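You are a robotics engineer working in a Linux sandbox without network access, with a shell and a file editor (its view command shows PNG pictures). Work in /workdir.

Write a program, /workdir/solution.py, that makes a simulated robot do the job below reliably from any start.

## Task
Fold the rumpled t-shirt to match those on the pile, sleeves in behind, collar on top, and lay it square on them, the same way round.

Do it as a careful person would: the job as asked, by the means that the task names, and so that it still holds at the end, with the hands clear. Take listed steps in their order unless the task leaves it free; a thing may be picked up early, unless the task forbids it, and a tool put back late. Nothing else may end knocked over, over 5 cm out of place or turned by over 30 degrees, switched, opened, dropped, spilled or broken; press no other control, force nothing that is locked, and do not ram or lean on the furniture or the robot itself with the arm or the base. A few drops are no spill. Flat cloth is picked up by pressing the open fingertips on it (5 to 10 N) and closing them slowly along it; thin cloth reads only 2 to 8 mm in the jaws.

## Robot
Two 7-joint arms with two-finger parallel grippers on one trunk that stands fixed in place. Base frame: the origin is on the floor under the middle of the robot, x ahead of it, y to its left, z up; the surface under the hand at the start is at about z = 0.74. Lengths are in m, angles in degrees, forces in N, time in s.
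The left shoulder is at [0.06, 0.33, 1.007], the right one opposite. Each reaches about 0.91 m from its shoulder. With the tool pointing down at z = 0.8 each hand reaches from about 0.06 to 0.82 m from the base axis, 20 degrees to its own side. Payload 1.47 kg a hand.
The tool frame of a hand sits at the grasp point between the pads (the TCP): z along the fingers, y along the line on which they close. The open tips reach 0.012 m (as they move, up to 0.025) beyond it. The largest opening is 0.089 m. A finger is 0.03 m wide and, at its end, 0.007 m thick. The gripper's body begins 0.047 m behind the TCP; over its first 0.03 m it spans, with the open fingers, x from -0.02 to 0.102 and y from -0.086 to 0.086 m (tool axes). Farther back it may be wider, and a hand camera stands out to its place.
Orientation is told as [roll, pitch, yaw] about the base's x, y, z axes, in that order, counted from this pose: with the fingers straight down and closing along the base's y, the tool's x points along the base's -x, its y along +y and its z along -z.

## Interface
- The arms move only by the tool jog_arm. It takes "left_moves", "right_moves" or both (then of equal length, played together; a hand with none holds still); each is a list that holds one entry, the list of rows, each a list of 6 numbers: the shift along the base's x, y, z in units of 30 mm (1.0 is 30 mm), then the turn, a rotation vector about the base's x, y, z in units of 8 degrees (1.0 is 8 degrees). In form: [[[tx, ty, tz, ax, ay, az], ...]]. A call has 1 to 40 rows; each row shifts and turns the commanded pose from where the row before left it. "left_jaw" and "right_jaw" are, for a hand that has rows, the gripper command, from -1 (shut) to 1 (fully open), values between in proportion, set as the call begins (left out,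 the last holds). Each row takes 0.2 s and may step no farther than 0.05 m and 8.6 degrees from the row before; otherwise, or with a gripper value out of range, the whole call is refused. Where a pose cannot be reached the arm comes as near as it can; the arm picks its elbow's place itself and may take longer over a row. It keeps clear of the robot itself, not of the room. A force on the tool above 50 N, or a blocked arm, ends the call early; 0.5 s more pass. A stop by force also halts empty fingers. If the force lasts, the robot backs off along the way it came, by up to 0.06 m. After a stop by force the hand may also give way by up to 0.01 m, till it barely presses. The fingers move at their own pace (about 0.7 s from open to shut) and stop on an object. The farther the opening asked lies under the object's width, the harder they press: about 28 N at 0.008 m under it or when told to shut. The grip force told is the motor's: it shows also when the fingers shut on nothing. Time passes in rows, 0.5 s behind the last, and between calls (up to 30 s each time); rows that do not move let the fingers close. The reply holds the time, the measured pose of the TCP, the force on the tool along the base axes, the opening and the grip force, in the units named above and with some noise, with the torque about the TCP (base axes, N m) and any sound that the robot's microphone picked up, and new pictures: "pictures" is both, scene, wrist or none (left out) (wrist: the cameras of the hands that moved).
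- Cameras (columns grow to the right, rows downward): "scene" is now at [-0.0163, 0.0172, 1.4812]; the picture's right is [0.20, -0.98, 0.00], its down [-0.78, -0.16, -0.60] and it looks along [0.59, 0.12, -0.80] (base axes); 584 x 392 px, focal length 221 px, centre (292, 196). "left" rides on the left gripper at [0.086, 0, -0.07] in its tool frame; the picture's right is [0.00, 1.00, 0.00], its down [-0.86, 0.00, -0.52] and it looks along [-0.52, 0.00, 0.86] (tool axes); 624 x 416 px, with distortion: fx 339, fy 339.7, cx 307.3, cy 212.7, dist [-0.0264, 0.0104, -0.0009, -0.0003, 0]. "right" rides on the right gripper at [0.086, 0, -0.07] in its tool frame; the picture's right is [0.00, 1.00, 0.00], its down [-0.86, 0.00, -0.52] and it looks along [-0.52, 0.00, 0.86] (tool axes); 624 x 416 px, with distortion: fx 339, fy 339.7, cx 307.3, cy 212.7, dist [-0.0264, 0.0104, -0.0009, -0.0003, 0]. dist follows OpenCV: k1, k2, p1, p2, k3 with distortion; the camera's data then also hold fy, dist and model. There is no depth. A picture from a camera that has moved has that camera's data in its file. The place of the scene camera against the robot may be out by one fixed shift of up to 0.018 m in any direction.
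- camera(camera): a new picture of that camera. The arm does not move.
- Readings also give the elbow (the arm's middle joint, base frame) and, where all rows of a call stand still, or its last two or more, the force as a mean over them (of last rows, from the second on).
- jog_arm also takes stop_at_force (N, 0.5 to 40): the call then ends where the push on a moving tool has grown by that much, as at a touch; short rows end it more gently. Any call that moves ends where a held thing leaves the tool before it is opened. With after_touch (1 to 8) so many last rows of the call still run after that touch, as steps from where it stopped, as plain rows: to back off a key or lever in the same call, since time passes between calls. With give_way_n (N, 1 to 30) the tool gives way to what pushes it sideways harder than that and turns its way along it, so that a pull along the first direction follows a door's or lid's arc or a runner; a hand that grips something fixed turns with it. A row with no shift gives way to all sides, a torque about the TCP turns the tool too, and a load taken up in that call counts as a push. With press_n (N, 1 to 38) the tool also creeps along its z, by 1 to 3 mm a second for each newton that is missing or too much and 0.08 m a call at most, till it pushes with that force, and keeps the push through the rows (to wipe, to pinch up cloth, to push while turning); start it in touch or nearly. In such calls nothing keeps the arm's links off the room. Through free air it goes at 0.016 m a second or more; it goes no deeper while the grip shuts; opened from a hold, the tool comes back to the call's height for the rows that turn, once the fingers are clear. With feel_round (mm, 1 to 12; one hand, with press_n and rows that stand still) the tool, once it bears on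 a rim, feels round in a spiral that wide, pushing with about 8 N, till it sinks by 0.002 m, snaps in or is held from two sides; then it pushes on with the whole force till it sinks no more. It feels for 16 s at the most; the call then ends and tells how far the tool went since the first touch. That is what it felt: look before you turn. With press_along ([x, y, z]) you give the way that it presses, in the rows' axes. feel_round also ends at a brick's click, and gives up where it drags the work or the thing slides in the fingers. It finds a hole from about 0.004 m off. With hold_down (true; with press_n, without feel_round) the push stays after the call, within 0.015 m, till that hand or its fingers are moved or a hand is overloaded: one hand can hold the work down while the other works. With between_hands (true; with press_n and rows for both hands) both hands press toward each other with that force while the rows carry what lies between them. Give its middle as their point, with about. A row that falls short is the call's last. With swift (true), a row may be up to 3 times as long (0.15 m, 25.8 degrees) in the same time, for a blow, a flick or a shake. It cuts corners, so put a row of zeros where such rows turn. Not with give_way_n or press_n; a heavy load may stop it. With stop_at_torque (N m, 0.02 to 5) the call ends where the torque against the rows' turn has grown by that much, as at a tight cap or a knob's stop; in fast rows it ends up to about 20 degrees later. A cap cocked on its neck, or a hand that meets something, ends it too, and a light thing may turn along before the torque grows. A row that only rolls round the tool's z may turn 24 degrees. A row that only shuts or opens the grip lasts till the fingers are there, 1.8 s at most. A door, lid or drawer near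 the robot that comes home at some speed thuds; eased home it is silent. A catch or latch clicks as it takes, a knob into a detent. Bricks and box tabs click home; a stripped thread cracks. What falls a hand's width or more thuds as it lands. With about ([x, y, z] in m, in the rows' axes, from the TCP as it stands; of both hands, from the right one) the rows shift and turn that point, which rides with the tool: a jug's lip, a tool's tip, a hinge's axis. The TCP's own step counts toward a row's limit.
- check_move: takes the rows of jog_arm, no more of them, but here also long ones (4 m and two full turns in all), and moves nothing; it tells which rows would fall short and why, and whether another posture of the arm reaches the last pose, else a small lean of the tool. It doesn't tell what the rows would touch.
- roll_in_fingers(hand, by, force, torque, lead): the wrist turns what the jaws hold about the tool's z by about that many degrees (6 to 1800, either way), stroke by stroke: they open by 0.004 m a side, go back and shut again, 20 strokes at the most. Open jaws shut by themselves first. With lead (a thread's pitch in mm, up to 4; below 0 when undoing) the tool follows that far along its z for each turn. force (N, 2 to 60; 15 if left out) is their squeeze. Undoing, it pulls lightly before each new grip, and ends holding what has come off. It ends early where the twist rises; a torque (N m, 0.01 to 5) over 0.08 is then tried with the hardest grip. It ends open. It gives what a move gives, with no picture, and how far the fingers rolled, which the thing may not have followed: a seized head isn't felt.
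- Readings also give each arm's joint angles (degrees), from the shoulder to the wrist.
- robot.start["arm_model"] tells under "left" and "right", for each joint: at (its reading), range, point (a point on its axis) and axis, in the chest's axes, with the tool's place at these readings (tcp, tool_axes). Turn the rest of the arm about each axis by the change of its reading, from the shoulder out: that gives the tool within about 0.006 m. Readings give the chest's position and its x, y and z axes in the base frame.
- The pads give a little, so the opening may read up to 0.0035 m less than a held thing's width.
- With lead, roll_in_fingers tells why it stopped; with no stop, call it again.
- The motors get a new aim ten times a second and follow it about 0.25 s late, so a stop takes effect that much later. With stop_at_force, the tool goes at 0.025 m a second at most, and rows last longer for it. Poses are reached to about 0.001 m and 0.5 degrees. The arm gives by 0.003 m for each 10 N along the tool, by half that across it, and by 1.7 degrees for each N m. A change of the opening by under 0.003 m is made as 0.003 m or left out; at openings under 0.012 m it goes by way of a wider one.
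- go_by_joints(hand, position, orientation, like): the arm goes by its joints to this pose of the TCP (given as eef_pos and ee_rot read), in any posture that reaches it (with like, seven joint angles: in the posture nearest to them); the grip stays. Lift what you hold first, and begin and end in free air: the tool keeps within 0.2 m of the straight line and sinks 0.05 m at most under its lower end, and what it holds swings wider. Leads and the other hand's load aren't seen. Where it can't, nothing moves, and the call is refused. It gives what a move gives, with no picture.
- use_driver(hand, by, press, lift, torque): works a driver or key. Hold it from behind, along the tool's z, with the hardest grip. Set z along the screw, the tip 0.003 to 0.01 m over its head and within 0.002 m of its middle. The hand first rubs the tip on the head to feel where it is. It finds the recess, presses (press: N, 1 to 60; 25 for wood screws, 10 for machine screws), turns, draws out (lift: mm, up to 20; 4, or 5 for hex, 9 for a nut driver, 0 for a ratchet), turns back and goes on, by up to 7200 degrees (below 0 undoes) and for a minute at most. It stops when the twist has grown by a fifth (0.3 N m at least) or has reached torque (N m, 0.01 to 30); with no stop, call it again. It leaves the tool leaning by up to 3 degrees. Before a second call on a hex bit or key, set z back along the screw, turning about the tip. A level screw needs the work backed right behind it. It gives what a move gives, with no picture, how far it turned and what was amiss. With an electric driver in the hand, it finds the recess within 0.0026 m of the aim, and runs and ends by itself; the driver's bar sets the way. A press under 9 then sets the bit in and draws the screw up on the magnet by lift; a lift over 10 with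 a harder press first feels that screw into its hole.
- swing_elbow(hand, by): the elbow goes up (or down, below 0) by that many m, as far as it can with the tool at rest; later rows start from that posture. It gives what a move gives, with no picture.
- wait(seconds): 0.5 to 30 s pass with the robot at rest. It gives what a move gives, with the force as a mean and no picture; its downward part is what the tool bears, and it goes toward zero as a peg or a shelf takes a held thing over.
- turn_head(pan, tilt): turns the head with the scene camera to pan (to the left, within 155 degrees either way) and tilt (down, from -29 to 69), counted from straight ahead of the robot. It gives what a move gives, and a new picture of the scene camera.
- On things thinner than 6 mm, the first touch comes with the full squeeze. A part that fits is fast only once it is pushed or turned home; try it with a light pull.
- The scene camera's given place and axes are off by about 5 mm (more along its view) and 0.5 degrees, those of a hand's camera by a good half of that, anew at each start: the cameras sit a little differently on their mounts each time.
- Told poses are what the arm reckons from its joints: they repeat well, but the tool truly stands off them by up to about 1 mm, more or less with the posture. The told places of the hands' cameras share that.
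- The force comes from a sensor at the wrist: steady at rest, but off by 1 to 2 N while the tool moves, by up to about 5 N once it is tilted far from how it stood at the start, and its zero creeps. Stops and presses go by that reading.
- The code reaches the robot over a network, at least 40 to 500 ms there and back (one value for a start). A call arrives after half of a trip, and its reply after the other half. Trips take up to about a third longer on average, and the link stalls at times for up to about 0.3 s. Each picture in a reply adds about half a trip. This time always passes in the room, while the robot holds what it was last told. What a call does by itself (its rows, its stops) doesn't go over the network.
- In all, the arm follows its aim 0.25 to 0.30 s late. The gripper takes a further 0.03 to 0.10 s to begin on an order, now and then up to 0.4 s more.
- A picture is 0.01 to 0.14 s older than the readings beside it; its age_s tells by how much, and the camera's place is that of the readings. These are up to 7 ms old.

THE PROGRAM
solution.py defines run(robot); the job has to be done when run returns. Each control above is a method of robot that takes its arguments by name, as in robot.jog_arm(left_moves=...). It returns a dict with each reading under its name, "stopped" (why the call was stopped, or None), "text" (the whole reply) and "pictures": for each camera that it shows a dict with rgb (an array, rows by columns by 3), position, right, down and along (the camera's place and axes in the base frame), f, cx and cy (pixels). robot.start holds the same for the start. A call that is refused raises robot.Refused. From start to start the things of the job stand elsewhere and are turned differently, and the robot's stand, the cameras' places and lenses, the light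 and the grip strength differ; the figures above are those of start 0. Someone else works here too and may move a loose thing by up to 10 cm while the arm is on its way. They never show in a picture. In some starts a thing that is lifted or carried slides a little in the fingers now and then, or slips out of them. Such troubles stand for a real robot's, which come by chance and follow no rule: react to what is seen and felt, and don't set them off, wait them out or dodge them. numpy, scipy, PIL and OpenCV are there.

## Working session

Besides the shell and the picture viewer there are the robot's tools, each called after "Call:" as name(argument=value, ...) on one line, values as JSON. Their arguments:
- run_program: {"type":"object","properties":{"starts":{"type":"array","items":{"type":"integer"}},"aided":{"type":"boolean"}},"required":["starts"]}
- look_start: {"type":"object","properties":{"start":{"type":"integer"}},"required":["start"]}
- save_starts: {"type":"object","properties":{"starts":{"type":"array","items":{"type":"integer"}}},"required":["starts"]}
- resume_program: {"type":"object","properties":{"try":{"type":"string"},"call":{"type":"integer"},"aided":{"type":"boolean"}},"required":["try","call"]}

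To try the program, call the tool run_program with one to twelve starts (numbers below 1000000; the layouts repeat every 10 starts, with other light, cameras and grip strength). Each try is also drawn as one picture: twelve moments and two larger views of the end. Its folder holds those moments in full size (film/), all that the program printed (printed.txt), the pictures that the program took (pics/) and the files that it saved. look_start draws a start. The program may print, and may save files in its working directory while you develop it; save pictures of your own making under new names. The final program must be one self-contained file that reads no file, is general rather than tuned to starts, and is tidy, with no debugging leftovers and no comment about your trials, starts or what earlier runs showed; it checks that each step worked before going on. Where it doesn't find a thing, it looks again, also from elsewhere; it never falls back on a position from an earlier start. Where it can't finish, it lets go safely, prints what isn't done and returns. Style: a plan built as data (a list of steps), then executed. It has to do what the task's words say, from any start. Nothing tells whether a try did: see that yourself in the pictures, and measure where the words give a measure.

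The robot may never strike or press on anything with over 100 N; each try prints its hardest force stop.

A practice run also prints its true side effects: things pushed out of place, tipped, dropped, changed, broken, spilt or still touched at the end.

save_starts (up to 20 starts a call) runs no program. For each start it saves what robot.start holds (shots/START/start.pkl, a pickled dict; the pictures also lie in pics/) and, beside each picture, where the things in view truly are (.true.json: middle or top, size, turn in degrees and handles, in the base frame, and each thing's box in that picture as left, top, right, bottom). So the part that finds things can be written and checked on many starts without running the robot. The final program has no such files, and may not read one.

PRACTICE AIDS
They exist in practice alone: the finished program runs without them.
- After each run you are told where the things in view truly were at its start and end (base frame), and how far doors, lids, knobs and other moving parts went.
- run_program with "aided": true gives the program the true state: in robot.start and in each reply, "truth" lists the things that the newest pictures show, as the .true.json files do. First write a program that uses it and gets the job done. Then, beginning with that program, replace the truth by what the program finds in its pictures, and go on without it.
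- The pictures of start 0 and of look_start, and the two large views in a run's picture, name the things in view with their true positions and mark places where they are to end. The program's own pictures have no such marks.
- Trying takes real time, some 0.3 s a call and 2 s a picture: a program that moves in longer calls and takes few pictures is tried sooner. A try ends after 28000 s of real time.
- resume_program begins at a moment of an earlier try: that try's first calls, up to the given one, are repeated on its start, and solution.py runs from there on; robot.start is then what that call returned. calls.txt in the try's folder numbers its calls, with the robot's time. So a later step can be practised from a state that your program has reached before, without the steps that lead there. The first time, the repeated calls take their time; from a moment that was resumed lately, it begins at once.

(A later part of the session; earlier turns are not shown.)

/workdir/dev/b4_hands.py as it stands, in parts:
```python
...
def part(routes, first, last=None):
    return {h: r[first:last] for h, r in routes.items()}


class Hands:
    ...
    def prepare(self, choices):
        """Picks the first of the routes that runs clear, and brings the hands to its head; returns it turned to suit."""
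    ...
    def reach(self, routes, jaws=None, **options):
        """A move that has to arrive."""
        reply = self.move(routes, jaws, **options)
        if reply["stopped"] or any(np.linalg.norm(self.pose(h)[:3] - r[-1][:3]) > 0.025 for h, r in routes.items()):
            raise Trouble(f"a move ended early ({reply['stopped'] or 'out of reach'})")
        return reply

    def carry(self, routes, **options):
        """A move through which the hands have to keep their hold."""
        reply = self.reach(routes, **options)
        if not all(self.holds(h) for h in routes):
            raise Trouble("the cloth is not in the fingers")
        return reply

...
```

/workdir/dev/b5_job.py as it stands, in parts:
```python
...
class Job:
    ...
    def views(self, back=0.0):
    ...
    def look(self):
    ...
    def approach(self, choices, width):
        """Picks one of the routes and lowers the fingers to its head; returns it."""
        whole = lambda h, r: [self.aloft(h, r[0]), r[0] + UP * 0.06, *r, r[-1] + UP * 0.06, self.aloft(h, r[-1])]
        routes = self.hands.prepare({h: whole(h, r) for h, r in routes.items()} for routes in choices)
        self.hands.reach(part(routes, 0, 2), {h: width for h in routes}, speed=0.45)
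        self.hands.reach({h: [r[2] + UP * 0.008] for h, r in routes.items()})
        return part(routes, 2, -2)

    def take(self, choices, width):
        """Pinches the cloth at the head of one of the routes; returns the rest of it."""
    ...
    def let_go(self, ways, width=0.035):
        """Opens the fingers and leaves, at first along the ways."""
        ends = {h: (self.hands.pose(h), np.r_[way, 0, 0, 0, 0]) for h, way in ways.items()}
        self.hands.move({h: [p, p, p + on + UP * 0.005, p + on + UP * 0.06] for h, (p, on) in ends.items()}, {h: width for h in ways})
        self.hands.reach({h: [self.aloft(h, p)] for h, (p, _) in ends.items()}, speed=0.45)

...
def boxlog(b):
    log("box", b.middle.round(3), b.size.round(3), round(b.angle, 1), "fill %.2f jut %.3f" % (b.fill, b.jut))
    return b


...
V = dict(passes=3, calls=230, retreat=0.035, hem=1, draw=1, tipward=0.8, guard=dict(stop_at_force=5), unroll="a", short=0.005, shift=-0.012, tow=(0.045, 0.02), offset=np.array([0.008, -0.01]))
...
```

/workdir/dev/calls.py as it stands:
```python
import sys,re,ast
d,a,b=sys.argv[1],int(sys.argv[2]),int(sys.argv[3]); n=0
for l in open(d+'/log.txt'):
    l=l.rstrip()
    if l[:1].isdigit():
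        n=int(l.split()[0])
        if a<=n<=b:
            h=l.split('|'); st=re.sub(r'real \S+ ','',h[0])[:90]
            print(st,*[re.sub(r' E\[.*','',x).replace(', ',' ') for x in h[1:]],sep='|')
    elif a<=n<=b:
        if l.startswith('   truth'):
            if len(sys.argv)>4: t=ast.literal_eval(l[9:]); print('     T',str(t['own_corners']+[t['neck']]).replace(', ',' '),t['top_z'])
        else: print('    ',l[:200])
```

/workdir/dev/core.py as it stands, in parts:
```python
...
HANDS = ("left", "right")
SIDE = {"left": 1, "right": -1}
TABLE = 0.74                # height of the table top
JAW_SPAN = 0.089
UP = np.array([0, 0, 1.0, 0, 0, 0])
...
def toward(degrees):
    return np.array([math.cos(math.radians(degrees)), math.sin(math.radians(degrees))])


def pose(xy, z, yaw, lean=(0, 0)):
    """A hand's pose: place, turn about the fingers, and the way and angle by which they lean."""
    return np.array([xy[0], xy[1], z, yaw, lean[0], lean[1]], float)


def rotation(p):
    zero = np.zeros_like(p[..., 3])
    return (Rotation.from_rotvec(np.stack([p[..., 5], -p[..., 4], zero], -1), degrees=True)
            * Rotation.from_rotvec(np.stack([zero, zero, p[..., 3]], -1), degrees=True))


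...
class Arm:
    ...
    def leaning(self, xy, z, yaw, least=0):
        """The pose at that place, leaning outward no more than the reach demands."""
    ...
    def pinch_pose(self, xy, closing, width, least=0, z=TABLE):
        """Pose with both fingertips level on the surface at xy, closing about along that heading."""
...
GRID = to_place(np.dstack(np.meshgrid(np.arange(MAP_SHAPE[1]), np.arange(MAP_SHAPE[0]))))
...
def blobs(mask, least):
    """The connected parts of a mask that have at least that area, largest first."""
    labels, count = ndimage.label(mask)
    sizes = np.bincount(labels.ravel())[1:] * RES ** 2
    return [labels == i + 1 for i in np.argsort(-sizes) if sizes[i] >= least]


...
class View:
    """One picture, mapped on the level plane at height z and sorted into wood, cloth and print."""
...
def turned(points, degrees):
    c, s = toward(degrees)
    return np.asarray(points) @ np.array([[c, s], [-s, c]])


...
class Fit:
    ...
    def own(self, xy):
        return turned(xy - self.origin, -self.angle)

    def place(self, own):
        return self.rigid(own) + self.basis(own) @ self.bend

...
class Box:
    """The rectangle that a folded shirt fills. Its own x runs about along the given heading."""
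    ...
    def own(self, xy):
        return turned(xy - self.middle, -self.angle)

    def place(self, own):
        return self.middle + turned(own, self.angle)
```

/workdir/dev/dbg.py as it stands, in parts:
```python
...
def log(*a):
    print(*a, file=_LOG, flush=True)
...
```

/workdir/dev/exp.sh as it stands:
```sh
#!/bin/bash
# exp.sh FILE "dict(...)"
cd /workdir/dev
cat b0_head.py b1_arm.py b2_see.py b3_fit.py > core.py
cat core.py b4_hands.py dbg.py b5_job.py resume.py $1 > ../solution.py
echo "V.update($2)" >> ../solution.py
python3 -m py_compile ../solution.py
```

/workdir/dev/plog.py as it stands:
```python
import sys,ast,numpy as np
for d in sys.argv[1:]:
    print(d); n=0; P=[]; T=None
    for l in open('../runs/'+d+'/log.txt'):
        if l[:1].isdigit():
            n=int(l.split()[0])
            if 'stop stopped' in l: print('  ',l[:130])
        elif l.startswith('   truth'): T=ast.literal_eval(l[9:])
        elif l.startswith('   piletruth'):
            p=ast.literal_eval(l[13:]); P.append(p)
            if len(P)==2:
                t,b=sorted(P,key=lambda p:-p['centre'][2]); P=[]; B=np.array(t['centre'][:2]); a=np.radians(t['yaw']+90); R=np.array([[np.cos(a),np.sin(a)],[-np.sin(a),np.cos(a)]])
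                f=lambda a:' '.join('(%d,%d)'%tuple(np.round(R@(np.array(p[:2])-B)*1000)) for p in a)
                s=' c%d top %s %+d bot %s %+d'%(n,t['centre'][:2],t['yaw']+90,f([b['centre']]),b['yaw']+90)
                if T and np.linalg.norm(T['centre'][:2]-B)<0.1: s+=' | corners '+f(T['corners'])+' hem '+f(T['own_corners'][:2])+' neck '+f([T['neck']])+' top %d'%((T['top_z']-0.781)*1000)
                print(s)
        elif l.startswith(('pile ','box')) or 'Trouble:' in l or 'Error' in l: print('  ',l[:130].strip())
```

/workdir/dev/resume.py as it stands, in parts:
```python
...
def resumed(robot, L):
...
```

View /tmp/m.png

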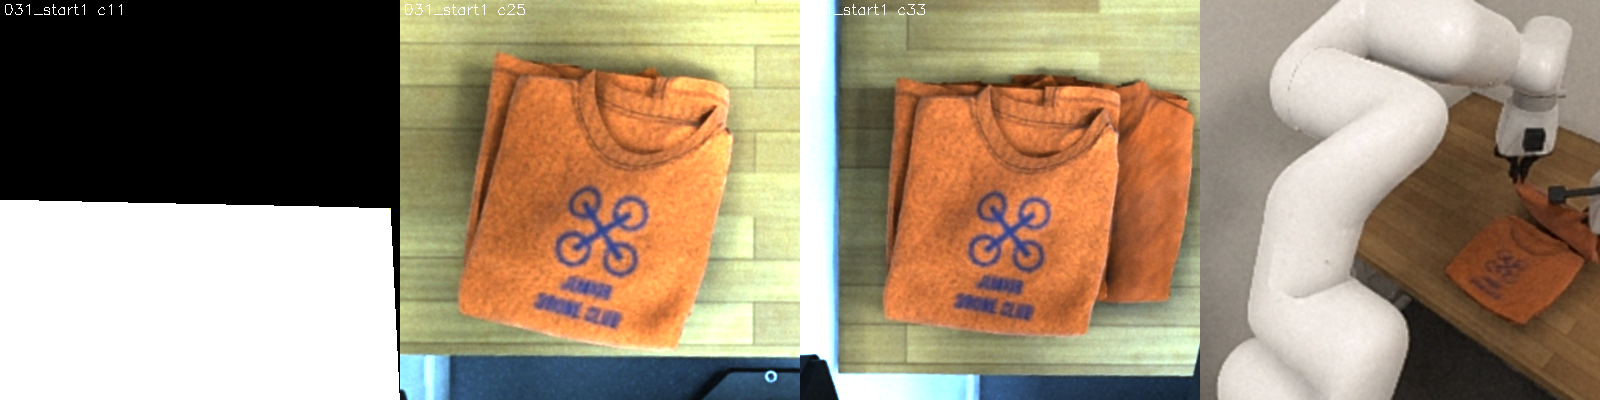

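```bash
cd /workdir/dev; cat > x_stack.py <<'EOF'

PILE_TOP = TABLE + 0.041

def tip_at(arm, xy, z, yaw, least=0):
    p = arm.leaning(xy, z + 0.02, yaw, least)
    p[:3] = np.r_[xy, z] - rotation(p).apply([0, 0, -0.02])
    return p

def slide_pile(self, way, angles):
    side = np.sign(way[-1][1] - way[0][1])
    slope = (way[-1] - way[0])[0] / abs((way[-1] - way[0])[1])
    face = np.array([0.004 - 0.11 * slope, -side * V["face"][int(side > 0)]])
    at = lambda xy, angle: pose(xy + turned(face, angle), TABLE + V["z"], 90 + angle + V["twist"][int(side > 0)], (0, 8))
    route = [at(way[0] - [0, side * 0.01], angles[0])] + [at(xy, angles[1]) for xy in way[1:]]
    log("slide", np.round(route, 3).tolist())
    self.hands.wall += 0.03
    routes = self.approach([{"left": route}], JAW_SPAN)
    self.hands.wall -= 0.03
    self.hands.reach(part(routes, 0, 1))
    self.hands.reach(part(routes, 1), speed=V["push"])
    self.let_go({"left": (0, -side * 0.012)}, JAW_SPAN)

def stack(self):
    box, pile = self.box, self.pile
    def route(h, ray):
        arm, out = self.arm[h], toward(box.angle + 139 * SIDE[h])
        corner = box.edge[np.argmax((box.edge - box.middle) @ out - 3 * np.abs((box.edge - box.middle) @ turned(out, 90)))]
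        start = corner - out * V["tow"][1]
        grip = arm.pinch_pose(start, box.angle + ray * SIDE[h], V["tow"][0]) + UP * 0.006
        (x0, y), yaw = box.own(start), grip[3] + pile.angle - box.angle
        lay = [tip_at(arm, pile.place([x, y]), PILE_TOP + z, yaw) for x, z in V["lay"] + [(x0 + V["end"], 0.022)]]
        return [grip, tip_at(arm, start, TABLE + 0.06, grip[3]), *lay]
    routes = self.take(({h: route(h, ray) for h in HANDS} for ray in V["rays"]), V["tow"][0])
    log("stack", {h: np.round(r, 3).tolist() for h, r in routes.items()})
    self.hands.carry(routes, speed=V["speed"])
    self.let_go({h: (-0.0, 0) for h in HANDS})

def pile_view(self, at):
    p = pose((max(at[0] - 0.1, 0.36), at[1] - 0.06), 1.12, 180, (30, 6))
    p = self.hands.prepare([{"left": [p, p + UP * 0.01]}])["left"][0]
    self.hands.reach({"left": [p]}, {"left": JAW_SPAN}, rest=2, pictures="wrist")

def experiment(robot):
    J = resumed(robot, V["L"])
    J.look()
    J.box = box = boxlog(Box(J.mask, 0))
    home = J.pile.middle.copy()
    station = box.place([-box.size[0] / 2 - 0.155, 0])
    station[0] = min(station[0], home[0])
    slide_pile(J, [home, np.array([station[0], station[1] + 0.24]), station], (0, box.angle))
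    a, b = (View(v.camera, TABLE + 0.03) for v in J.views())
    J.pile = pile = boxlog(Box(blobs(a.cloth & b.cloth & (GRID[..., 0] < station[0] + 0.145), 0.02)[0], 0))
    stack(J)
    J.views()
    slide_pile(J, [pile.middle, home], (pile.angle, 0))
    pile_view(J, home)
V.update(L=1, z=0.017, twist=(0, 0), end=0.0, push=0.14, face=(0.125, 0.125), rays=(139, 160, 180), speed=0.16, lay=[(0.12, 0.05), (0.0, 0.055), (-0.06, 0.04)])
EOF
./exp.sh x_stack.py "L=1"
```

```text
(no output)
```

Call:
resume_program(try="024_start1", call=117, aided=true)

```text
start 1: the program ran to its end; ended at 374 s after 33 calls; force stops 0; side effects: none; picture: runs/033_start1/film.png
truly, at the start (base frame, m): rumpled orange t-shirt middle [0.662, 0.251, 0.766], its own corners (two of the hem, then the upper outer ends) [[0.611, 0.22, 0.746], [0.63, 0.27, 0.742], [0.677, 0.22, 0.741], [0.637, 0.395, 0.747]], the middle of its top edge [0.695, 0.295, 0.742], 20% lying open
truly, at the end (base frame, m): rumpled orange t-shirt middle [0.571, 0.593, 0.794], its own corners (two of the hem, then the upper outer ends) [[0.689, 0.642, 0.788], [0.703, 0.553, 0.788], [0.534, 0.621, 0.786], [0.594, 0.565, 0.804]], the middle of its top edge [0.684, 0.569, 0.788], 27% lying open; folded orange t-shirt middle [0.588, 0.605, 0.771], turned -86.0 degrees; folded orange t-shirt middle [0.598, 0.608, 0.75], turned -87.0 degrees
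```

```bash
cd /workdir/dev; python3 plog.py 033_start1; python3 calls.py ../runs/033_start1 4 50 | grep "^[0-9]* jog" | cut -c1-200;  python3 zoom.py 400 4 0.19 0.755 033_start1:1,2,2r,-1
```

```text
033_start1
   box [0.771 0.067] [0.23  0.206] 0.0 fill 0.99 jut 0.004
   box [0.52  0.073] [0.227 0.206] -1.5 fill 0.94 jut 0.006
 c33 top [0.588, 0.605] +4 bot (10,2) +3 | corners (-116,91) (-115,-94) (107,-116) (112,92) hem (103,30) (111,-60) neck (93,-43) top 38
5 jog_arm t 312.4 stop None |l [0.6276 0.744 0.8152] [0.1 -7.6 90.0] F[0.7 -0.7 -1.1] o0.0888 g0.0|r [0.4302 -0.0362 1.2999] [0.0 42.0 180.0] F[0.3 0.3 -0.4] o0.0888 g0.1
6 jog_arm t 313.6 stop None |l [0.6305 0.7458 0.7675] [0.0 -8.3 90.1] F[0.7 -0.5 -0.2] o0.0888 g0.1|r [0.43 -0.0367 1.3001] [0.0 42.1 179.9] F[0.0 0.3 0.1] o0.0888 g0.0
7 jog_arm t 314.7 stop None |l [0.6284 0.7442 0.7564] [-0.2 -7.9 89.6] F[0.5 -0.4 -0.2] o0.0888 g0.0|r [0.4301 -0.0366 1.3001] [0.0 42.0 179.9] F[-0.1 0.4 0.1] o0.0888 g0.1
8 jog_arm t 319.7 stop None |l [0.526 0.1921 0.7564] [0.3 -8.2 90.2] F[0.1 1.5 1.8] o0.0888 g0.1|r [0.4301 -0.0366 1.3001] [0.0 42.0 179.9] F[-0.3 0.0 0.2] o0.0888 g0.1
9 jog_arm t 321.6 stop None |l [0.526 0.2045 0.817] [0.1 -8.1 90.2] F[0.3 -0.6 0.0] o0.0888 g0.1|r [0.4301 -0.0366 1.3001] [0.0 42.0 179.9] F[0.0 0.1 0.1] o0.0888 g0.1
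10 jog_arm t 323.0 stop None |l [0.5261 0.2939 1.0094] [0.0 0.3 90.0] F[0.3 0.0 -0.5] o0.0888 g0.0|r [0.43 -0.0365 1.3001] [0.0 42.0 179.9] F[-0.7 0.2 -0.1] o0.0888 g0.0
12 jog_arm t 326.9 stop None |l [0.4302 0.3027 1.2999] [0.1 42.0 -179.8] F[-0.1 0.8 0.2] o0.0888 g0.1|r [0.4301 -0.0366 1.3001] [0.0 42.0 179.9] F[-0.3 0.2 0.1] o0.0888 g0.0
15 jog_arm t 334.5 stop None |l [0.678 0.1496 0.8314] [-0.3 -0.2 -130.9] F[0.3 -0.4 -0.4] o0.0448 g0.2|r [0.6884 -0.0109 0.8334] [0.0 10.0 130.9] F[-0.5 0.2 -0.3] o0.0448 g0.1
16 jog_arm t 335.9 stop None |l [0.6782 0.1495 0.7805] [0.4 0.3 -130.9] F[1.6 -0.1 3.6] o0.0448 g0.4|r [0.6885 -0.0123 0.7787] [-0.1 10.0 131.3] F[-0.7 0.3 -0.1] o0.0448 g0.1
17 jog_arm t 337.4 stop None |l [0.6781 0.1496 0.7794] [0.4 0.4 -130.9] F[1.5 0.3 4.5] o0.0452 g0.9|r [0.6889 -0.0119 0.7729] [-0.3 10.0 131.4] F[-0.5 0.0 3.1] o0.0452 g0.0
18 jog_arm t 340.0 stop None |l [0.6771 0.1475 0.7739] [0.5 0.0 -131.1] F[0.1 -2.4 5.7] o0.0056 g16.1|r [0.6897 -0.0096 0.774] [-0.5 10.0 131.4] F[1.2 2.5 5.6] o0.0076 g21.3
19 jog_arm t 343.2 stop None |l [0.4278 0.1582 0.8197] [0.1 0.1 -132.3] F[1.4 -2.1 1.1] o0.0056 g16.1|r [0.4303 -0.0033 0.8178] [0.2 0.1 129.5] F[1.0 1.8 1.3] o0.0071 g20.8
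20 jog_arm t 346.1 stop None |l [0.4273 0.1583 0.8781] [-0.5 0.1 -132.3] F[0.3 -0.6 -0.4] o0.0344 g0.1|r [0.4303 -0.0047 0.8733] [0.3 0.1 129.5] F[-0.2 0.3 0.2] o0.0351 g0.1
21 jog_arm t 347.7 stop None |l [0.4401 0.2938 1.0101] [0.1 0.1 -132.2] F[0.3 -0.7 -0.3] o0.0344 g0.1|r [0.4395 -0.0268 1.0106] [0.2 0.1 129.5] F[-0.3 0.4 0.2] o0.0351 g0.1
24 jog_arm t 353.1 stop None |l [0.4306 0.3032 1.3003] [0.0 42.0 -179.9] F[-0.1 0.4 0.5] o0.0888 g0.1|r [0.43 -0.0369 1.2997] [-0.2 41.9 179.8] F[-0.2 0.3 0.1] o0.0888 g0.0
26 jog_arm t 358.6 stop None |l [0.5026 -0.0618 0.8164] [0.4 -7.9 88.4] F[0.9 -0.7 0.0] o0.0888 g0.0|r [0.4298 -0.0367 1.2997] [-0.2 41.9 179.8] F[-0.2 0.4 -0.1] o0.0888 g0.1
27 jog_arm t 359.9 stop None |l [0.5042 -0.0614 0.7646] [0.3 -8.0 88.5] F[0.4 -0.8 -0.3] o0.0888 g0.0|r [0.4299 -0.0369 1.2997] [-0.2 41.9 179.8] F[-0.3 0.4 0.1] o0.0888 g0.1
28 jog_arm t 360.9 stop None |l [0.5034 -0.0619 0.7579] [-0.2 -8.2 88.6] F[0.6 -0.9 -0.3] o0.0888 g0.0|r [0.4299 -0.0368 1.2997] [-0.2 41.9 179.8] F[-0.1 0.2 0.0] o0.0888 g0.1
29 jog_arm t 365.9 stop None |l [0.5914 0.4848 0.7577] [0.2 -7.7 89.8] F[-0.3 -1.7 0.7] o0.0888 g0.1|r [0.4299 -0.0368 1.2997] [-0.2 41.9 179.8] F[-0.4 0.2 -0.2] o0.0888 g0.0
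30 jog_arm t 367.8 stop None |l [0.5912 0.4721 0.8173] [0.1 -7.8 89.8] F[0.2 -0.7 -0.2] o0.0888 g0.0|r [0.4299 -0.0368 1.2998] [-0.2 41.9 179.8] F[-0.6 0.3 0.0] o0.0888 g0.0
31 jog_arm t 369.2 stop None |l [0.5922 0.4844 1.0091] [-0.1 0.1 89.7] F[0.5 -0.6 -1.3] o0.0888 g0.0|r [0.4301 -0.0367 1.2996] [-0.2 41.9 179.8] F[-0.2 0.2 -0.1] o0.0888 g0.0
33 jog_arm t 373.3 stop None |l [0.5041 0.5502 1.1206] [-6.6 29.9 178.4] F[0.2 0.1 0.1] o0.0888 g0.0|r [0.4299 -0.0368 1.2997] [-0.2 41.9 179.8] F[-0.3 0.3 0.1] o0.0888 g0.0
```

View /tmp/m.png

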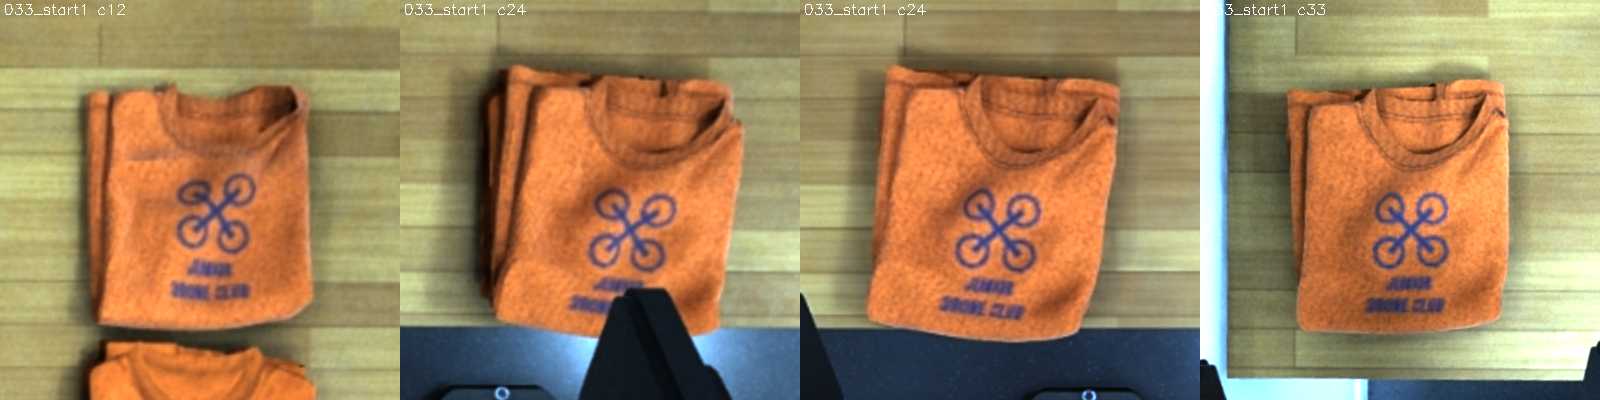

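```bash
cd /workdir/dev; python3 story.py ../runs/024_start{0,1,2,3,4,5,6,7,8,9,10,11}; grep -n "def sweep" -A14 old_b5_011.py; python3 shear.py 024_start{0,1,3,5,9,11}; cat shear.py metrics.py
```

```text
0: a157 o20 h191 |OPEN@8 a76 o48 h193 |OPEN@22 a79 o79 h337 |LAY@36 a178 o86 h356 b63 c32 t248/227 |LAY@53 a177 o84 h344 b64 c21 t201/219 |LAY@70 a178 o84 h352 b64 c21 t206/220 AFRESH lay it face down |OPEN@87 a50 o51 h130 |OPEN@101 a181 o73 h340 b138 c34 t228/246 |LAY@115 a179 o92 h338 b7 c6 t209/211 |SWEEP@132 a178 o88 h339 b39 c45 t209/245 |TURN@149 a171 o77 j81 d108 h339 b36 c43 t246/254 |L@169 a177 o90 j4 d11 |R@181 a177 o89 j-2 d14 |COL@193 !l:the held thing left the tool;  TROUBLE a move ended early (stopped in row 16 (l |TOW@205 END None
1: a142 o20 h134 |OPEN@8 a68 o50 h199 |OPEN@22 a78 o79 h326 |DRAW@36 a84 o78 h311 |LAY@46 a180 o89 h346 b8 c36 t213/217 |SWEEP@63 a175 o77 j101 d31 h346 b5 c17 t266/264 |L@80 a181 o96 j6 d7 |R@92 a180 o88 j-2 d18 |COL@104 |TOW@117 END None
2: a235 o20 h163 |OPEN@7 a79 o49 h189 |OPEN@22 a81 o78 h341 |DRAW@37 a75 o78 h329 |LAY@47 a180 o89 h344 b41 c27 t222/255 |SWEEP@64 a180 o89 h346 b47 c22 t233/257 |TURN@78 a163 o79 j59 d104 h342 b68 c67 t187/252 AFRESH fold left side in |LAY@100 a179 o88 h348 b41 c22 t199/207 |SWEEP@117 a179 o81 h350 b87 c89 t222/229 j71 d108 AFRESH fold left side in |LAY@135 a179 o87 h346 b45 c18 t207/216 |SWEEP@152 a180 o87 h346 b52 c12 t218/220 |TURN@170 a186 o76 j70 d107 h335 b99 c52 t227/217 AFRESH fold left side in END fold left side in
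3: a75 o19 h168 |OPEN@9 a78 o47 h178 |OPEN@24 a80 o78 h330 |LAY@39 a180 o92 h348 b13 c36 t212/236 |SWEEP@56 a178 o85 h322 b76 c106 t231/257 j72 d108 AFRESH fold left side in |LAY@74 a180 o92 h340 b17 c20 t212/212 |SWEEP@91 a181 o86 h338 b55 c67 t209/227 j58 d108 AFRESH fold left side in |LAY@109 a179 o93 h348 b3 c6 t216/216 |SWEEP@126 a178 o91 h339 b27 c34 t221/232 |TURN@144 a179 o80 j61 d93 h338 b54 c33 t226/217 |L@166 a184 o88 j5 d21 |R@179 a186 o92 j6 d14 |COL@191 |TOW@203 END None
4: a140 o19 h119 |OPEN@9 a77 o47 h188 |OPEN@23 a79 o85 h344 |DRAW@37 a83 o88 h340 |LAY@47 a176 o84 h350 b60 c45 t212/217 |LAY@64 a179 o83 h356 b61 c35 t211/219 |LAY@81 a178 o83 h354 b69 c28 t209/220 AFRESH lay it face down |OPEN@98 a310 o50 h128 |OPEN@112 a178 o71 h350 |OPEN@126 a70 o84 h245 |OPEN@140 a290 o64 h201 |OPEN@154 a179 o71 h336 |OPEN@168 a290 o78 h211 AFRESH spread shirt out |OPEN@182 a179 o62 h240 |OPEN@196 a180 o71 h332 |OPEN@210 a67 o77 h205 |OPEN@224 END spread shirt out
5: a113 o19 h190 |OPEN@9 a68 o46 h180 |OPEN@24 a83 o80 h338 |LAY@39 a176 o91 h344 b8 c13 t238/206 |SWEEP@56 a175 o75 j94 d107 h338 b29 c45 t256/258 |L@74 a179 o91 j7 d20 |R@87 a179 o90 j0 d14 |COL@99 |TOW@111 END None
6: a105 o20 h139 |OPEN@9 a68 o50 h171 |OPEN@24 a77 o92 h335 |LAY@39 a179 o87 h340 b46 c35 t215/227 |SWEEP@56 a180 o88 h340 b60 c25 t229/264 |TURN@74 a166 o78 j48 d109 h341 b67 c27 t186/255 AFRESH fold left side in |LAY@96 a179 o87 h348 b40 c12 t219/230 |SWEEP@113 a180 o88 h344 b57 c8 t225/266 |TURN@131 a166 o78 j55 d109 h340 b74 c42 t191/257 AFRESH fold left side in |LAY@153 a180 o87 h348 b54 c15 t215/239 |SWEEP@170 a182 o76 h336 b145 c82 t221/258 j73 d109 AFRESH fold left side in END fold left side in
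7: a234 o18 h160 |OPEN@9 a66 o48 h183 |OPEN@24 a79 o81 h346 |DRAW@39 a81 o81 h348 |LAY@49 a178 o92 h338 b13 c7 t239/221 |SWEEP@66 a179 o85 h341 b72 c87 t242/252 j79 d107 AFRESH fold left side in |LAY@84 a177 o91 h340 b8 c15 t194/200 |SWEEP@101 a180 o82 h338 b86 c66 t208/248 j62 d108 AFRESH fold left side in |LAY@119 a179 o91 h346 b6 c16 t196/206 |SWEEP@136 a181 o83 h336 b84 c64 t235/250 |TURN@154 a171 o77 j77 d-3 h334 b48 c49 t230/256 AFRESH fold left side in END fold left side in
8: a104 o20 h127 |OPEN@9 a69 o48 h164 |OPEN@24 a80 o93 h340 |LAY@39 a178 o88 h340 b68 c25 t265/261 |LAY@56 a179 o84 h338 b71 c25 t205/207 |LAY@73 a179 o84 h340 b71 c20 t204/214 AFRESH lay it face down |OPEN@90 a292 o49 h128 |OPEN@105 a71 o72 h272 |OPEN@120 a177 o74 h329 |DRAW@135 a181 o74 h326 |LAY@147 TROUBLE arms have no clear way for that a180 o74 h328 |LAY@150 TROUBLE arms have no clear way for that a180 o75 h328 |LAY@153 TROUBLE arms have no clear way for that a180 o74 h328 AFRESH lay it face down |OPEN@156 a178 o56 h242 |OPEN@171 a76 o85 h262 |OPEN@186 TROUBLE arms have no clear way for that a77 o85 h265 |OPEN@189 a179 o55 h240 |OPEN@204 a74 o73 h186 |OPEN@219 END spread shirt out
9: a140 o20 h144 |OPEN@9 a79 o48 h177 |OPEN@24 a79 o90 h339 |LAY@39 a178 o91 h348 b7 c12 t209/215 |SWEEP@56 a180 o93 h346 b12 c4 t227/251 |TURN@74 a175 o71 j94 d107 h344 b41 c12 t253/257 |L@98 a180 o94 j5 d10 |R@111 a179 o93 j9 d8 |COL@123 |TOW@135 END None
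10: a237 o20 h164 |OPEN@8 a78 o48 h196 |OPEN@22 a80 o85 h334 |DRAW@36 a84 o86 h333 |LAY@46 a177 o88 h344 b49 c24 t251/226 |SWEEP@63 a176 o74 j104 d108 h344 b54 c15 t263/269 |L@76 a181 o90 j3 d108 h276 AFRESH fold left side in |OPEN@88 a186 o54 h248 |OPEN@102 a290 o67 h239 |OPEN@116 a179 o74 h332 b141 c30 t264/260 |LAY@130 a179 o93 h344 |LAY@147 TROUBLE arms have no clear way for that a180 o93 h344 |LAY@148 TROUBLE arms have no clear way for that a179 o93 h342 AFRESH lay it face down |OPEN@149 a66 o52 h144 |OPEN@163 a284 o87 h341 |DRAW@177 a291 o90 h321 |LAY@187 a175 o80 h342 b104 c36 t241/234 |LAY@204 a175 o79 h354 b99 c35 t229/226 |LAY@221 END lay it face down
11: a139 o20 h129 |OPEN@8 a68 o50 h170 |OPEN@22 a76 o88 h311 |DRAW@36 a82 o89 h310 |LAY@46 a184 o86 h301 b35 c115 t194/209 |LAY@63 a180 o88 h308 b22 c78 t201/211 |LAY@80 a180 o87 h318 b24 c39 t201/211 |SWEEP@97 a177 o78 j96 d-17 h318 b21 c33 t259/261 |L@114 a181 o95 j2 d6 |R@126 a180 o93 j-2 d10 |COL@138 |TOW@150 !l:the held thing left the tool;  TROUBLE a move ended early (stopped in row 4 (le |TOW@160 END None
140:    def sweep(self, fit):
141-        comb, press = V["sweep"]
142-        stops = (0.125, 0.36, 0.006), (0.21, 0.355, 0.006), (0.265, 0.35, 0.008)
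143-        routes = {h: [pose(fit.rigid([v, -SIDE[h] * u]), TABLE + 0.025 - 0.013 * (comb / JAW_SPAN) ** 3 + z, fit.angle + 90 * (comb > 0)) for u, v, z in stops] for h in HANDS}
144-        routes = self.hands.prepare(self.whole(routes))
145-        self.hands.reach(part(routes, 0, 2), {h: comb for h in HANDS}, speed=0.45)
146-        self.hands.reach(part(routes, 2, 3))
147-        if press:
148-            self.hands.stay(HANDS, 2, press_n=press, press_along=[0, 0, -1])
149-            routes = {h: [p - UP * (r[2][2] - self.hands.pose(h)[2]) for p in r] for h, r in routes.items()}
150-        self.hands.reach(part(routes, 3, -1), speed=0.1)
151-        self.hands.reach(part(routes, -1), speed=0.45)
152-
153-    def unroll(self, fit, side, width, inset):
154-        hand, out, tip = HANDS[side > 0], toward(fit.angle + 90 * side), self.tips(fit)[side]
024_start0:  c1(52,72|-28) c12(53,71|-28) c14(52,72|-28) c15(26,110|-12) c16(20,149|-1) c17(-106,111|-28) c26(-105,111|-28) c28(-95,138|-27) c29(-132,359|-19) c30(-35,314|3) c31(326,-1|83) c32(320,0|79) c40(320,-1|79) c42(320,-11|79) c43(22,4|-1) c44(25,3|-1) c45(-396,-10|-1) c46(-392,-4|-1) c57(-394,-9|-2) c58(-395,-11|-2) c59(-394,-4|-1) c60(57,9|-2) c61(16,4|-1) c62(-391,-2|-1) c63(-387,7|-2) c74(-389,8|-1) c75(-389,6|-2) c76(-389,7|-1) c77(34,16|0) c78(-6,18|0) c79(-390,10|-1) c80(-386,6|-1) c91(-387,7|-1) c92(-386,8|0) c93(-383,26|1) c94(-100,292|-12) c95(-78,310|-10) c96(-227,228|-52) c97(-211,264|-44) c107(-210,258|-45) c108(55,31|6) c109(54,35|5) c110(-290,34|1) c111(-288,37|1) c119(-288,40|1) c120(-289,39|1) c121(-288,30|0) c122(-82,13|-1) c123(-40,14|-1) c124(-467,-5|-2) c125(-473,8|-1) c139(-442,-11|0) c140(-443,-2|0) c142(-444,-1|0) c143(-416,-7|-4) c144(-424,-23|-5) c145(-429,-20|-5) c154(-441,-23|-5) c155(-442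,-25|-4) c165(-445,-18|-4) c175(-449,-14|-3) c176(-451,28|-3) c177(-450,28|-3) c186(-449,23|-3) c187(-452,26|-4) c188(-447,-56|-7) c189(-446,-72|-9) c199(-449,-60|-7) c200(-35,-45|-5) c201(-33,-41|-3) c210(-37,-36|-3) c211(-39,-24|11) c212(-38,-23|11)
024_start1:  c1(51,73|-20) c12(52,73|-20) c14(52,72|-19) c15(8,92|-15) c16(18,158|-6) c17(-106,116|-29) c18(-106,115|-29) c28(-103,129|-29) c29(-238,140|-51) c30(-181,270|-23) c31(344,-10|83) c32(345,-34|83) c39(345,-35|83) c41(345,-34|83) c42(351,-17|85) c43(351,-16|85) c50(352,-15|85) c51(351,-13|85) c52(343,-18|85) c53(14,-17|0) c54(-30,-16|0) c55(-457,-14|0) c56(-471,-9|0) c57(-471,-10|0) c70(-462,-6|1) c84(-462,-8|1) c86(-464,-10|1) c87(-464,39|1) c88(-466,45|1) c98(-466,42|0) c99(-466,0|0) c100(-470,38|6) c111(-465,31|5) c112(-48,-19|8) c113(-6,-24|7) c122(-7,-20|8) c123(-6,-16|12)
024_start3:  c1(53,72|-26) c16(44,105|-3) c17(26,146|1) c18(-102,113|-29) c28(-101,113|-29) c29(-102,112|-29) c30(-93,136|-27) c31(-85,259|-19) c32(-23,299|3) c33(308,6|84) c34(308,-9|84) c43(308,-13|84) c44(306,-24|86) c45(310,-17|84) c46(-19,13|-1) c47(-32,4|0) c48(-455,-8|-1) c49(-477,-11|-2) c62(-476,-11|-2) c63(-437,-12|0) c64(-445,-3|0) c67(-405,-20|-4) c68(-419,-29|-3) c78(-416,-26|-3) c80(-416,-14|-2) c81(30,-13|0) c82(-16,-18|0) c83(-462,-18|0) c84(-474,-27|0) c98(-466,-32|0) c101(-467,-32|0) c102(-417,-26|-1) c103(-435,-35|0) c104(-436,-36|0) c113(-435,-29|0) c114(-433,-25|0) c115(-430,-31|0) c116(-3,-20|0) c117(-1,-19|0) c118(-457,-14|0) c119(-475,-17|-1) c133(-435,-22|0) c134(-448,-8|0) c137(-451,-28|-2) c138(-452,-29|-2) c139(-452,-28|-2) c150(-448,-39|-5) c160(-449,-40|-5) c161(-449,-66|2) c171(-449,-67|2) c172(-447,-55|2) c173(-449,-10|2) c174(-450,-14|1) c184(-451,-10|2) c185(-450,-3|2) c186(-444,-72|0) c187(-449,-62|1) c197(-448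,-59|2) c198(-63,-32|7) c199(-21,-33|7) c200(-23,-34|7) c206(-22,-34|7) c208(-18,-39|7) c209(-33,-4|-4) c210(-33,-5|-5)
024_start5:  c1(52,72|-52) c13(52,73|-53) c15(52,72|-52) c16(72,-14|60) c17(36,118|6) c18(-92,97|-30) c19(-91,95|-30) c30(-82,115|-27) c31(-157,331|-17) c32(-37,303|3) c33(304,2|83) c34(304,-10|83) c43(303,-11|83) c44(300,-19|84) c45(293,-19|84) c46(-11,9|0) c47(4,12|0) c48(-440,11|0) c49(-478,4|-1) c67(-440,13|-2) c68(-447,0|-1) c69(-448,0|-1) c80(-450,-2|-1) c81(-444,64|0) c82(-444,65|0) c92(-445,67|1) c93(-447,55|0) c94(-446,-7|-3) c95(-447,-3|-2) c103(-448,-3|-2) c105(-445,-6|-2) c106(-49,3|0) c107(-7,-8|0) c108(-7,-9|0) c114(-8,-8|0) c116(-10,-4|0) c117(-24,16|0)
024_start9:  c1(52,72|-23) c16(36,114|-17) c17(28,161|-1) c18(-110,122|-31) c19(-111,122|-31) c30(-101,140|-30) c31(126,394|23) c32(-104,409|-11) c33(453,26|81) c34(447,41|78) c43(445,38|78) c44(443,35|79) c45(446,17|81) c46(3,10|0) c47(20,6|0) c48(-455,15|0) c49(-469,6|-1) c63(-468,5|-1) c67(-463,2|-1) c79(-463,8|-1) c92(-457,4|0) c93(-458,4|0) c103(-459,3|0) c104(-461,12|0) c105(-464,54|0) c106(-464,56|0) c115(-465,59|1) c116(-465,61|1) c117(-463,46|0) c118(-463,5|0) c119(-464,14|0) c129(-465,14|0) c130(-55,-13|0) c131(-8,-17|0) c140(-10,-12|0) c141(-14,7|2) c142(-13,7|2)
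024_start11:  c1(51,73|-20) c12(52,73|-20) c14(52,72|-19) c15(11,99|-15) c16(13,165|-8) c17(-114,117|-31) c18(-114,116|-30) c28(-115,127|-30) c29(161,214|47) c30(-149,346|-12) c31(444,0|82) c32(442,-17|81) c41(443,-22|81) c42(451,15|82) c43(450,18|82) c51(451,15|82) c52(451,2|84) c53(22,-3|0) c54(8,-5|0) c55(-457,-15|1) c56(-464,-11|2) c67(-465,-10|2) c68(-465,-8|2) c69(-468,-16|1) c70(-5,27|-1) c71(-16,30|-1) c72(-467,-17|-2) c73(-474,-1|0) c74(-475,-3|0) c84(-474,2|0) c85(-475,0|0) c86(-472,-3|-1) c87(-2,19|0) c88(-32,21|0) c89(-466,-4|-1) c90(-476,0|0) c91(-477,6|0) c104(-476,5|0) c108(-475,6|0) c118(-475,8|0) c119(-475,6|0) c120(-476,-1|0) c121(-478,35|0) c122(-476,46|0) c132(-474,49|0) c133(-466,-22|-5) c134(-470,-17|-4) c144(-466,-11|-3) c145(-53,-2|-2) c146(-46,0|-1) c155(-2,6|-1) c165(-3,10|-2) c166(-9,30|7)
import sys,numpy as np
from hooks import parse
for d in sys.argv[1:]:
    s=d+': '; last=None
    for r in parse('../runs/'+d):
        T=r['T']
        if not T: continue
        a,b=np.array(T['own_corners'][:2])[:,:2]; y=(a-b)/np.linalg.norm(a-b); y*=np.sign(y[1]); x=np.array([y[1],-y[0]]); n=np.array(T['neck'][:2])-(a+b)/2
        t='(%d,%d|%d)'%(n@x*1000,n@y*1000,np.degrees(np.arctan2(x[1],x[0])))
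        if t!=last: s+=' c%d%s'%(r['n'],t)
        last=t
    print(s)
"""truth-based numbers at each look"""
import sys,ast,numpy as np
def events(d):
    last=None; piles=[]; out=[]
    for l in open(d+'/log.txt',errors='replace'):
        if l[:1].isdigit(): fresh=True
        if l.startswith('   truth'): last=ast.literal_eval(l[9:])
        elif l.startswith('   piletruth'):
            if fresh: piles=[]; fresh=False
            piles.append(ast.literal_eval(l[13:]))
        elif not l[:1].isdigit(): out.append((l.rstrip(),last,piles))
    return out
def tips(t):
    h1,h2,a,b=[np.array(p) for p in t['own_corners']]; n=np.array(t['neck']); m=(h1+h2)/2
    ax=(n-m)[:2]; ax/=np.linalg.norm(ax); ac=np.array([ax[1],-ax[0]])
    r=sorted([(-float((p[:2]-m[:2])@ac),p[2]) for p in (a,b)])
    return ' '.join('%+.3f/z%.0f'%(u,(z-.74)*1000) for u,z in r)
if __name__=='__main__':
  for d in sys.argv[1:]:
    s=d.split('start')[-1].ljust(3); tag=None
    for l,t,p in events(d):
        if l.startswith('LAY'): tag='lay'+l[4:]
        elif l.startswith('fold_side'): tag='side'
        elif l.startswith('collar'): tag='collar'
        elif l.startswith('area') and tag and t:
            s+=' | %s %s top%.0f'%(tag,tips(t) if tag!='collar' else '',(t['top_z']-.74)*1000); tag=None
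        elif 'Trouble:' in l or 'Error' in l or 'RETRY' in l: s+=' | '+l[-50:]
    print(s)
```

```bash
cd /workdir/dev; cat flatm.py looks.py ld.py mont.py; ls ../runs | tr '\n' ' '; python3 stages.py 6 265 "-6,None" ../runs/024_start{1,5,9,11}
```

```text
import sys,re,glob
from stages import *
def both(d,n):
    a,b=[View(ld(f'{d}/c{n:03d}_{h}.png')) for h in HANDS]
    ms=blobs((a.cloth|b.cloth)&~a.wood&~b.wood,0.01); m=max(ms,key=area)
    return a,b,m
def tagged(d):
    n=0;tag=None;out=[]
    for l in open(d+'/log.txt',errors='replace'):
        if l[:1].isdigit(): n=int(l.split()[0])
        elif l.startswith('LAY'): tag='lay'+l[4:].strip()
        elif l.startswith('fold_side'): tag='side'
        elif l.startswith('collar'): tag='collar'
        elif l.startswith('area'): out.append((tag,n)); tag=None
    return out
if __name__=='__main__':
  ims=[]
  for d in sys.argv[1:]:
    T=truths(d)
    for tag,n in tagged(d):
        if tag and tag.startswith('lay') and not tag.startswith(('laysweep','layunroll')):
            a,b,m=both(d,n); f=Fit(m,180)
            body=drawn(f.rigid(np.array([[0,-.172],[0,.172],[.41,.172],[.41,-.172]])))
            c=[f.own(f.corner('hem',s))-[0,s*0.172] for s in (1,-1)]
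            own=f.own(f.edge)
            print(len(ims),d[8:],n,'ang %.0f ov %.2f miss %.3f warp %.3f cover %.3f'%(f.angle%360,f.overlap,f.miss,f.warp,(body&m).sum()/body.sum()),(np.array(c)*1000).round().astype(int).tolist(),'len %.3f'%np.ptp(own[:,0]),'o',f.origin.round(2))
            im=tile(d,n,f'{d}/c{n:03d}_left.png',T,200); cv2.putText(im,str(len(ims)),(3,34),0,0.6,(0,255,255),2); ims.append(im)
  mont(ims,'/tmp/m.png',9)
import sys,glob,re,ast
from a_core import *
from ld import ld
from mont import mont
def truths(d):
    T={};n=0
    for l in open(d+'/log.txt'):
        if l[0].isdigit(): n=int(l.split()[0])
        if l.startswith('   truth'): T[n]=ast.literal_eval(l[9:])
    return T
def lookpics(d):
    out=[]
    for f in sorted(glob.glob(d+'/c*_left.png')):
        g=f.replace('_left','_right')
        if os.path.exists(g):
            c=ld(f)
            if c['position'][2]>1.2: out.append((int(re.search(r'c(\d+)_left',f).group(1)),c,ld(g)))
    return out
import os
def tile(d,n,cl,cr,T,half=(0.36,0.4),scale=1.0,ctr=None):
    v=View(cl); im=np.clip(v.rgb[:,:,::-1]*1.1,0,255).astype(np.uint8).copy()
    t=T.get(n)
    if t:
        for k,p in enumerate(t['own_corners']+[t['neck']]):
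            q=to_cell(p[:2]).astype(int); cv2.circle(im,tuple(map(int,q)),4,[(0,255,0),(0,255,0),(255,255,0),(255,255,0),(255,255,255)][k],-1 if k%2==0 else 1)
    if ctr is None: ctr=(cl['position'][0]+0.22,(cl['position'][1]+cr['position'][1])/2)
    q=to_cell(ctr).astype(int); a,b=int(half[0]/RES),int(half[1]/RES)
    im=cv2.copyMakeBorder(im,200,200,200,200,0)[q[1]-a+200:q[1]+a+200,q[0]-b+200:q[0]+b+200].copy()
    im=cv2.resize(im,None,fx=scale,fy=scale,interpolation=cv2.INTER_AREA)
    cv2.putText(im,d.split('start')[-1]+' c%d'%n,(3,14),0,0.5,(255,255,255),1)
    return im
if __name__=="__main__":
    cols=int(sys.argv[1]); scale=float(sys.argv[2]); sl=eval('slice(%s)'%sys.argv[3]); ims=[]
    for d in sys.argv[4:]:
        T=truths(d); row=[tile(d,n,a,b,T,scale=scale) for n,a,b in lookpics(d)[sl]]
        per=len(range(100)[sl]) if len(range(100)[sl])<20 else len(row)
        ims+=row+[np.zeros((8,8,3),np.uint8)]*(per-len(row))
    mont(ims,'/tmp/m.png',cols)
import pickle,cv2,numpy as np,json,os
def ld(f):
    if os.path.exists(f.replace('.png','.pkl')): c=pickle.load(open(f.replace('.png','.pkl'),'rb'))
    else:
        c=json.load(open(f.replace('.png','.json')))
        for k in ('position','right','down','along'): c[k]=np.array(c[k])
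    c['rgb']=cv2.imread(f)[:,:,::-1].copy()
    return c
import sys,numpy as np,cv2
def mont(files,out,cols=3,scale=1.0):
    ims=[]
    for f in files:
        im=cv2.imread(f) if isinstance(f,str) else f
        if im is None: continue
        im=cv2.resize(im,None,fx=scale,fy=scale,interpolation=cv2.INTER_AREA if scale<1 else cv2.INTER_CUBIC)
        if isinstance(f,str): cv2.putText(im,"/".join(f.split('/')[-3:]).replace('/pics','').replace('.png','')[-40:],(3,12),0,0.42,(255,255,255),1)
        ims.append(im)
    h=max(i.shape[0] for i in ims); w=max(i.shape[1] for i in ims)
    rows=(len(ims)+cols-1)//cols
    M=np.zeros((rows*h,cols*w,3),np.uint8)
    for k,i in enumerate(ims): M[k//cols*h:k//cols*h+i.shape[0],k%cols*w:k%cols*w+i.shape[1]]=i
    cv2.imwrite(out,M)
if __name__=="__main__":
    mont(sys.argv[4:],sys.argv[1],int(sys.argv[2]),float(sys.argv[3]))
002_start1 003_start0 004_start0 004_start2 004_start3 004_start4 005_start0 005_start1 005_start15 005_start19 005_start2 005_start3 005_start4 005_start5 005_start6 005_start7 005_start8 005_start9 006_start0 006_start1 006_start12 006_start13 006_start2 006_start3 006_start4 006_start5 006_start6 006_start7 006_start8 006_start9 007_start0 007_start1 007_start2 007_start3 007_start4 007_start5 007_start6 007_start7 007_start8 007_start9 008_start0 008_start1 008_start11 008_start15 008_start2 008_start3 008_start4 008_start5 008_start6 008_start7 008_start8 008_start9 009_start0 009_start1 009_start11 009_start15 009_start2 009_start3 009_start4 009_start5 009_start6 009_start7 009_start8 009_start9 010_start0 010_start1 010_start11 010_start15 010_start2 010_start3 010_start4 010_start5 010_start6 010_start7 010_start8 010_start9 011_start0 011_start1 011_start10 011_start11 011_start2 011_start3 011_start4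 011_start5 011_start6 011_start7 011_start8 011_start9 012_start5 013_start5 014_start5 015_start5 016_start5 017_start5 018_start5 019_start5 020_start5 021_start5 022_start5 023_start5 024_start0 024_start1 024_start10 024_start11 024_start2 024_start3 024_start4 024_start5 024_start6 024_start7 024_start8 024_start9 025_start1 026_start1 027_start1 028_start1 029_start1 030_start1 031_start1 032_start1 033_start1 
```

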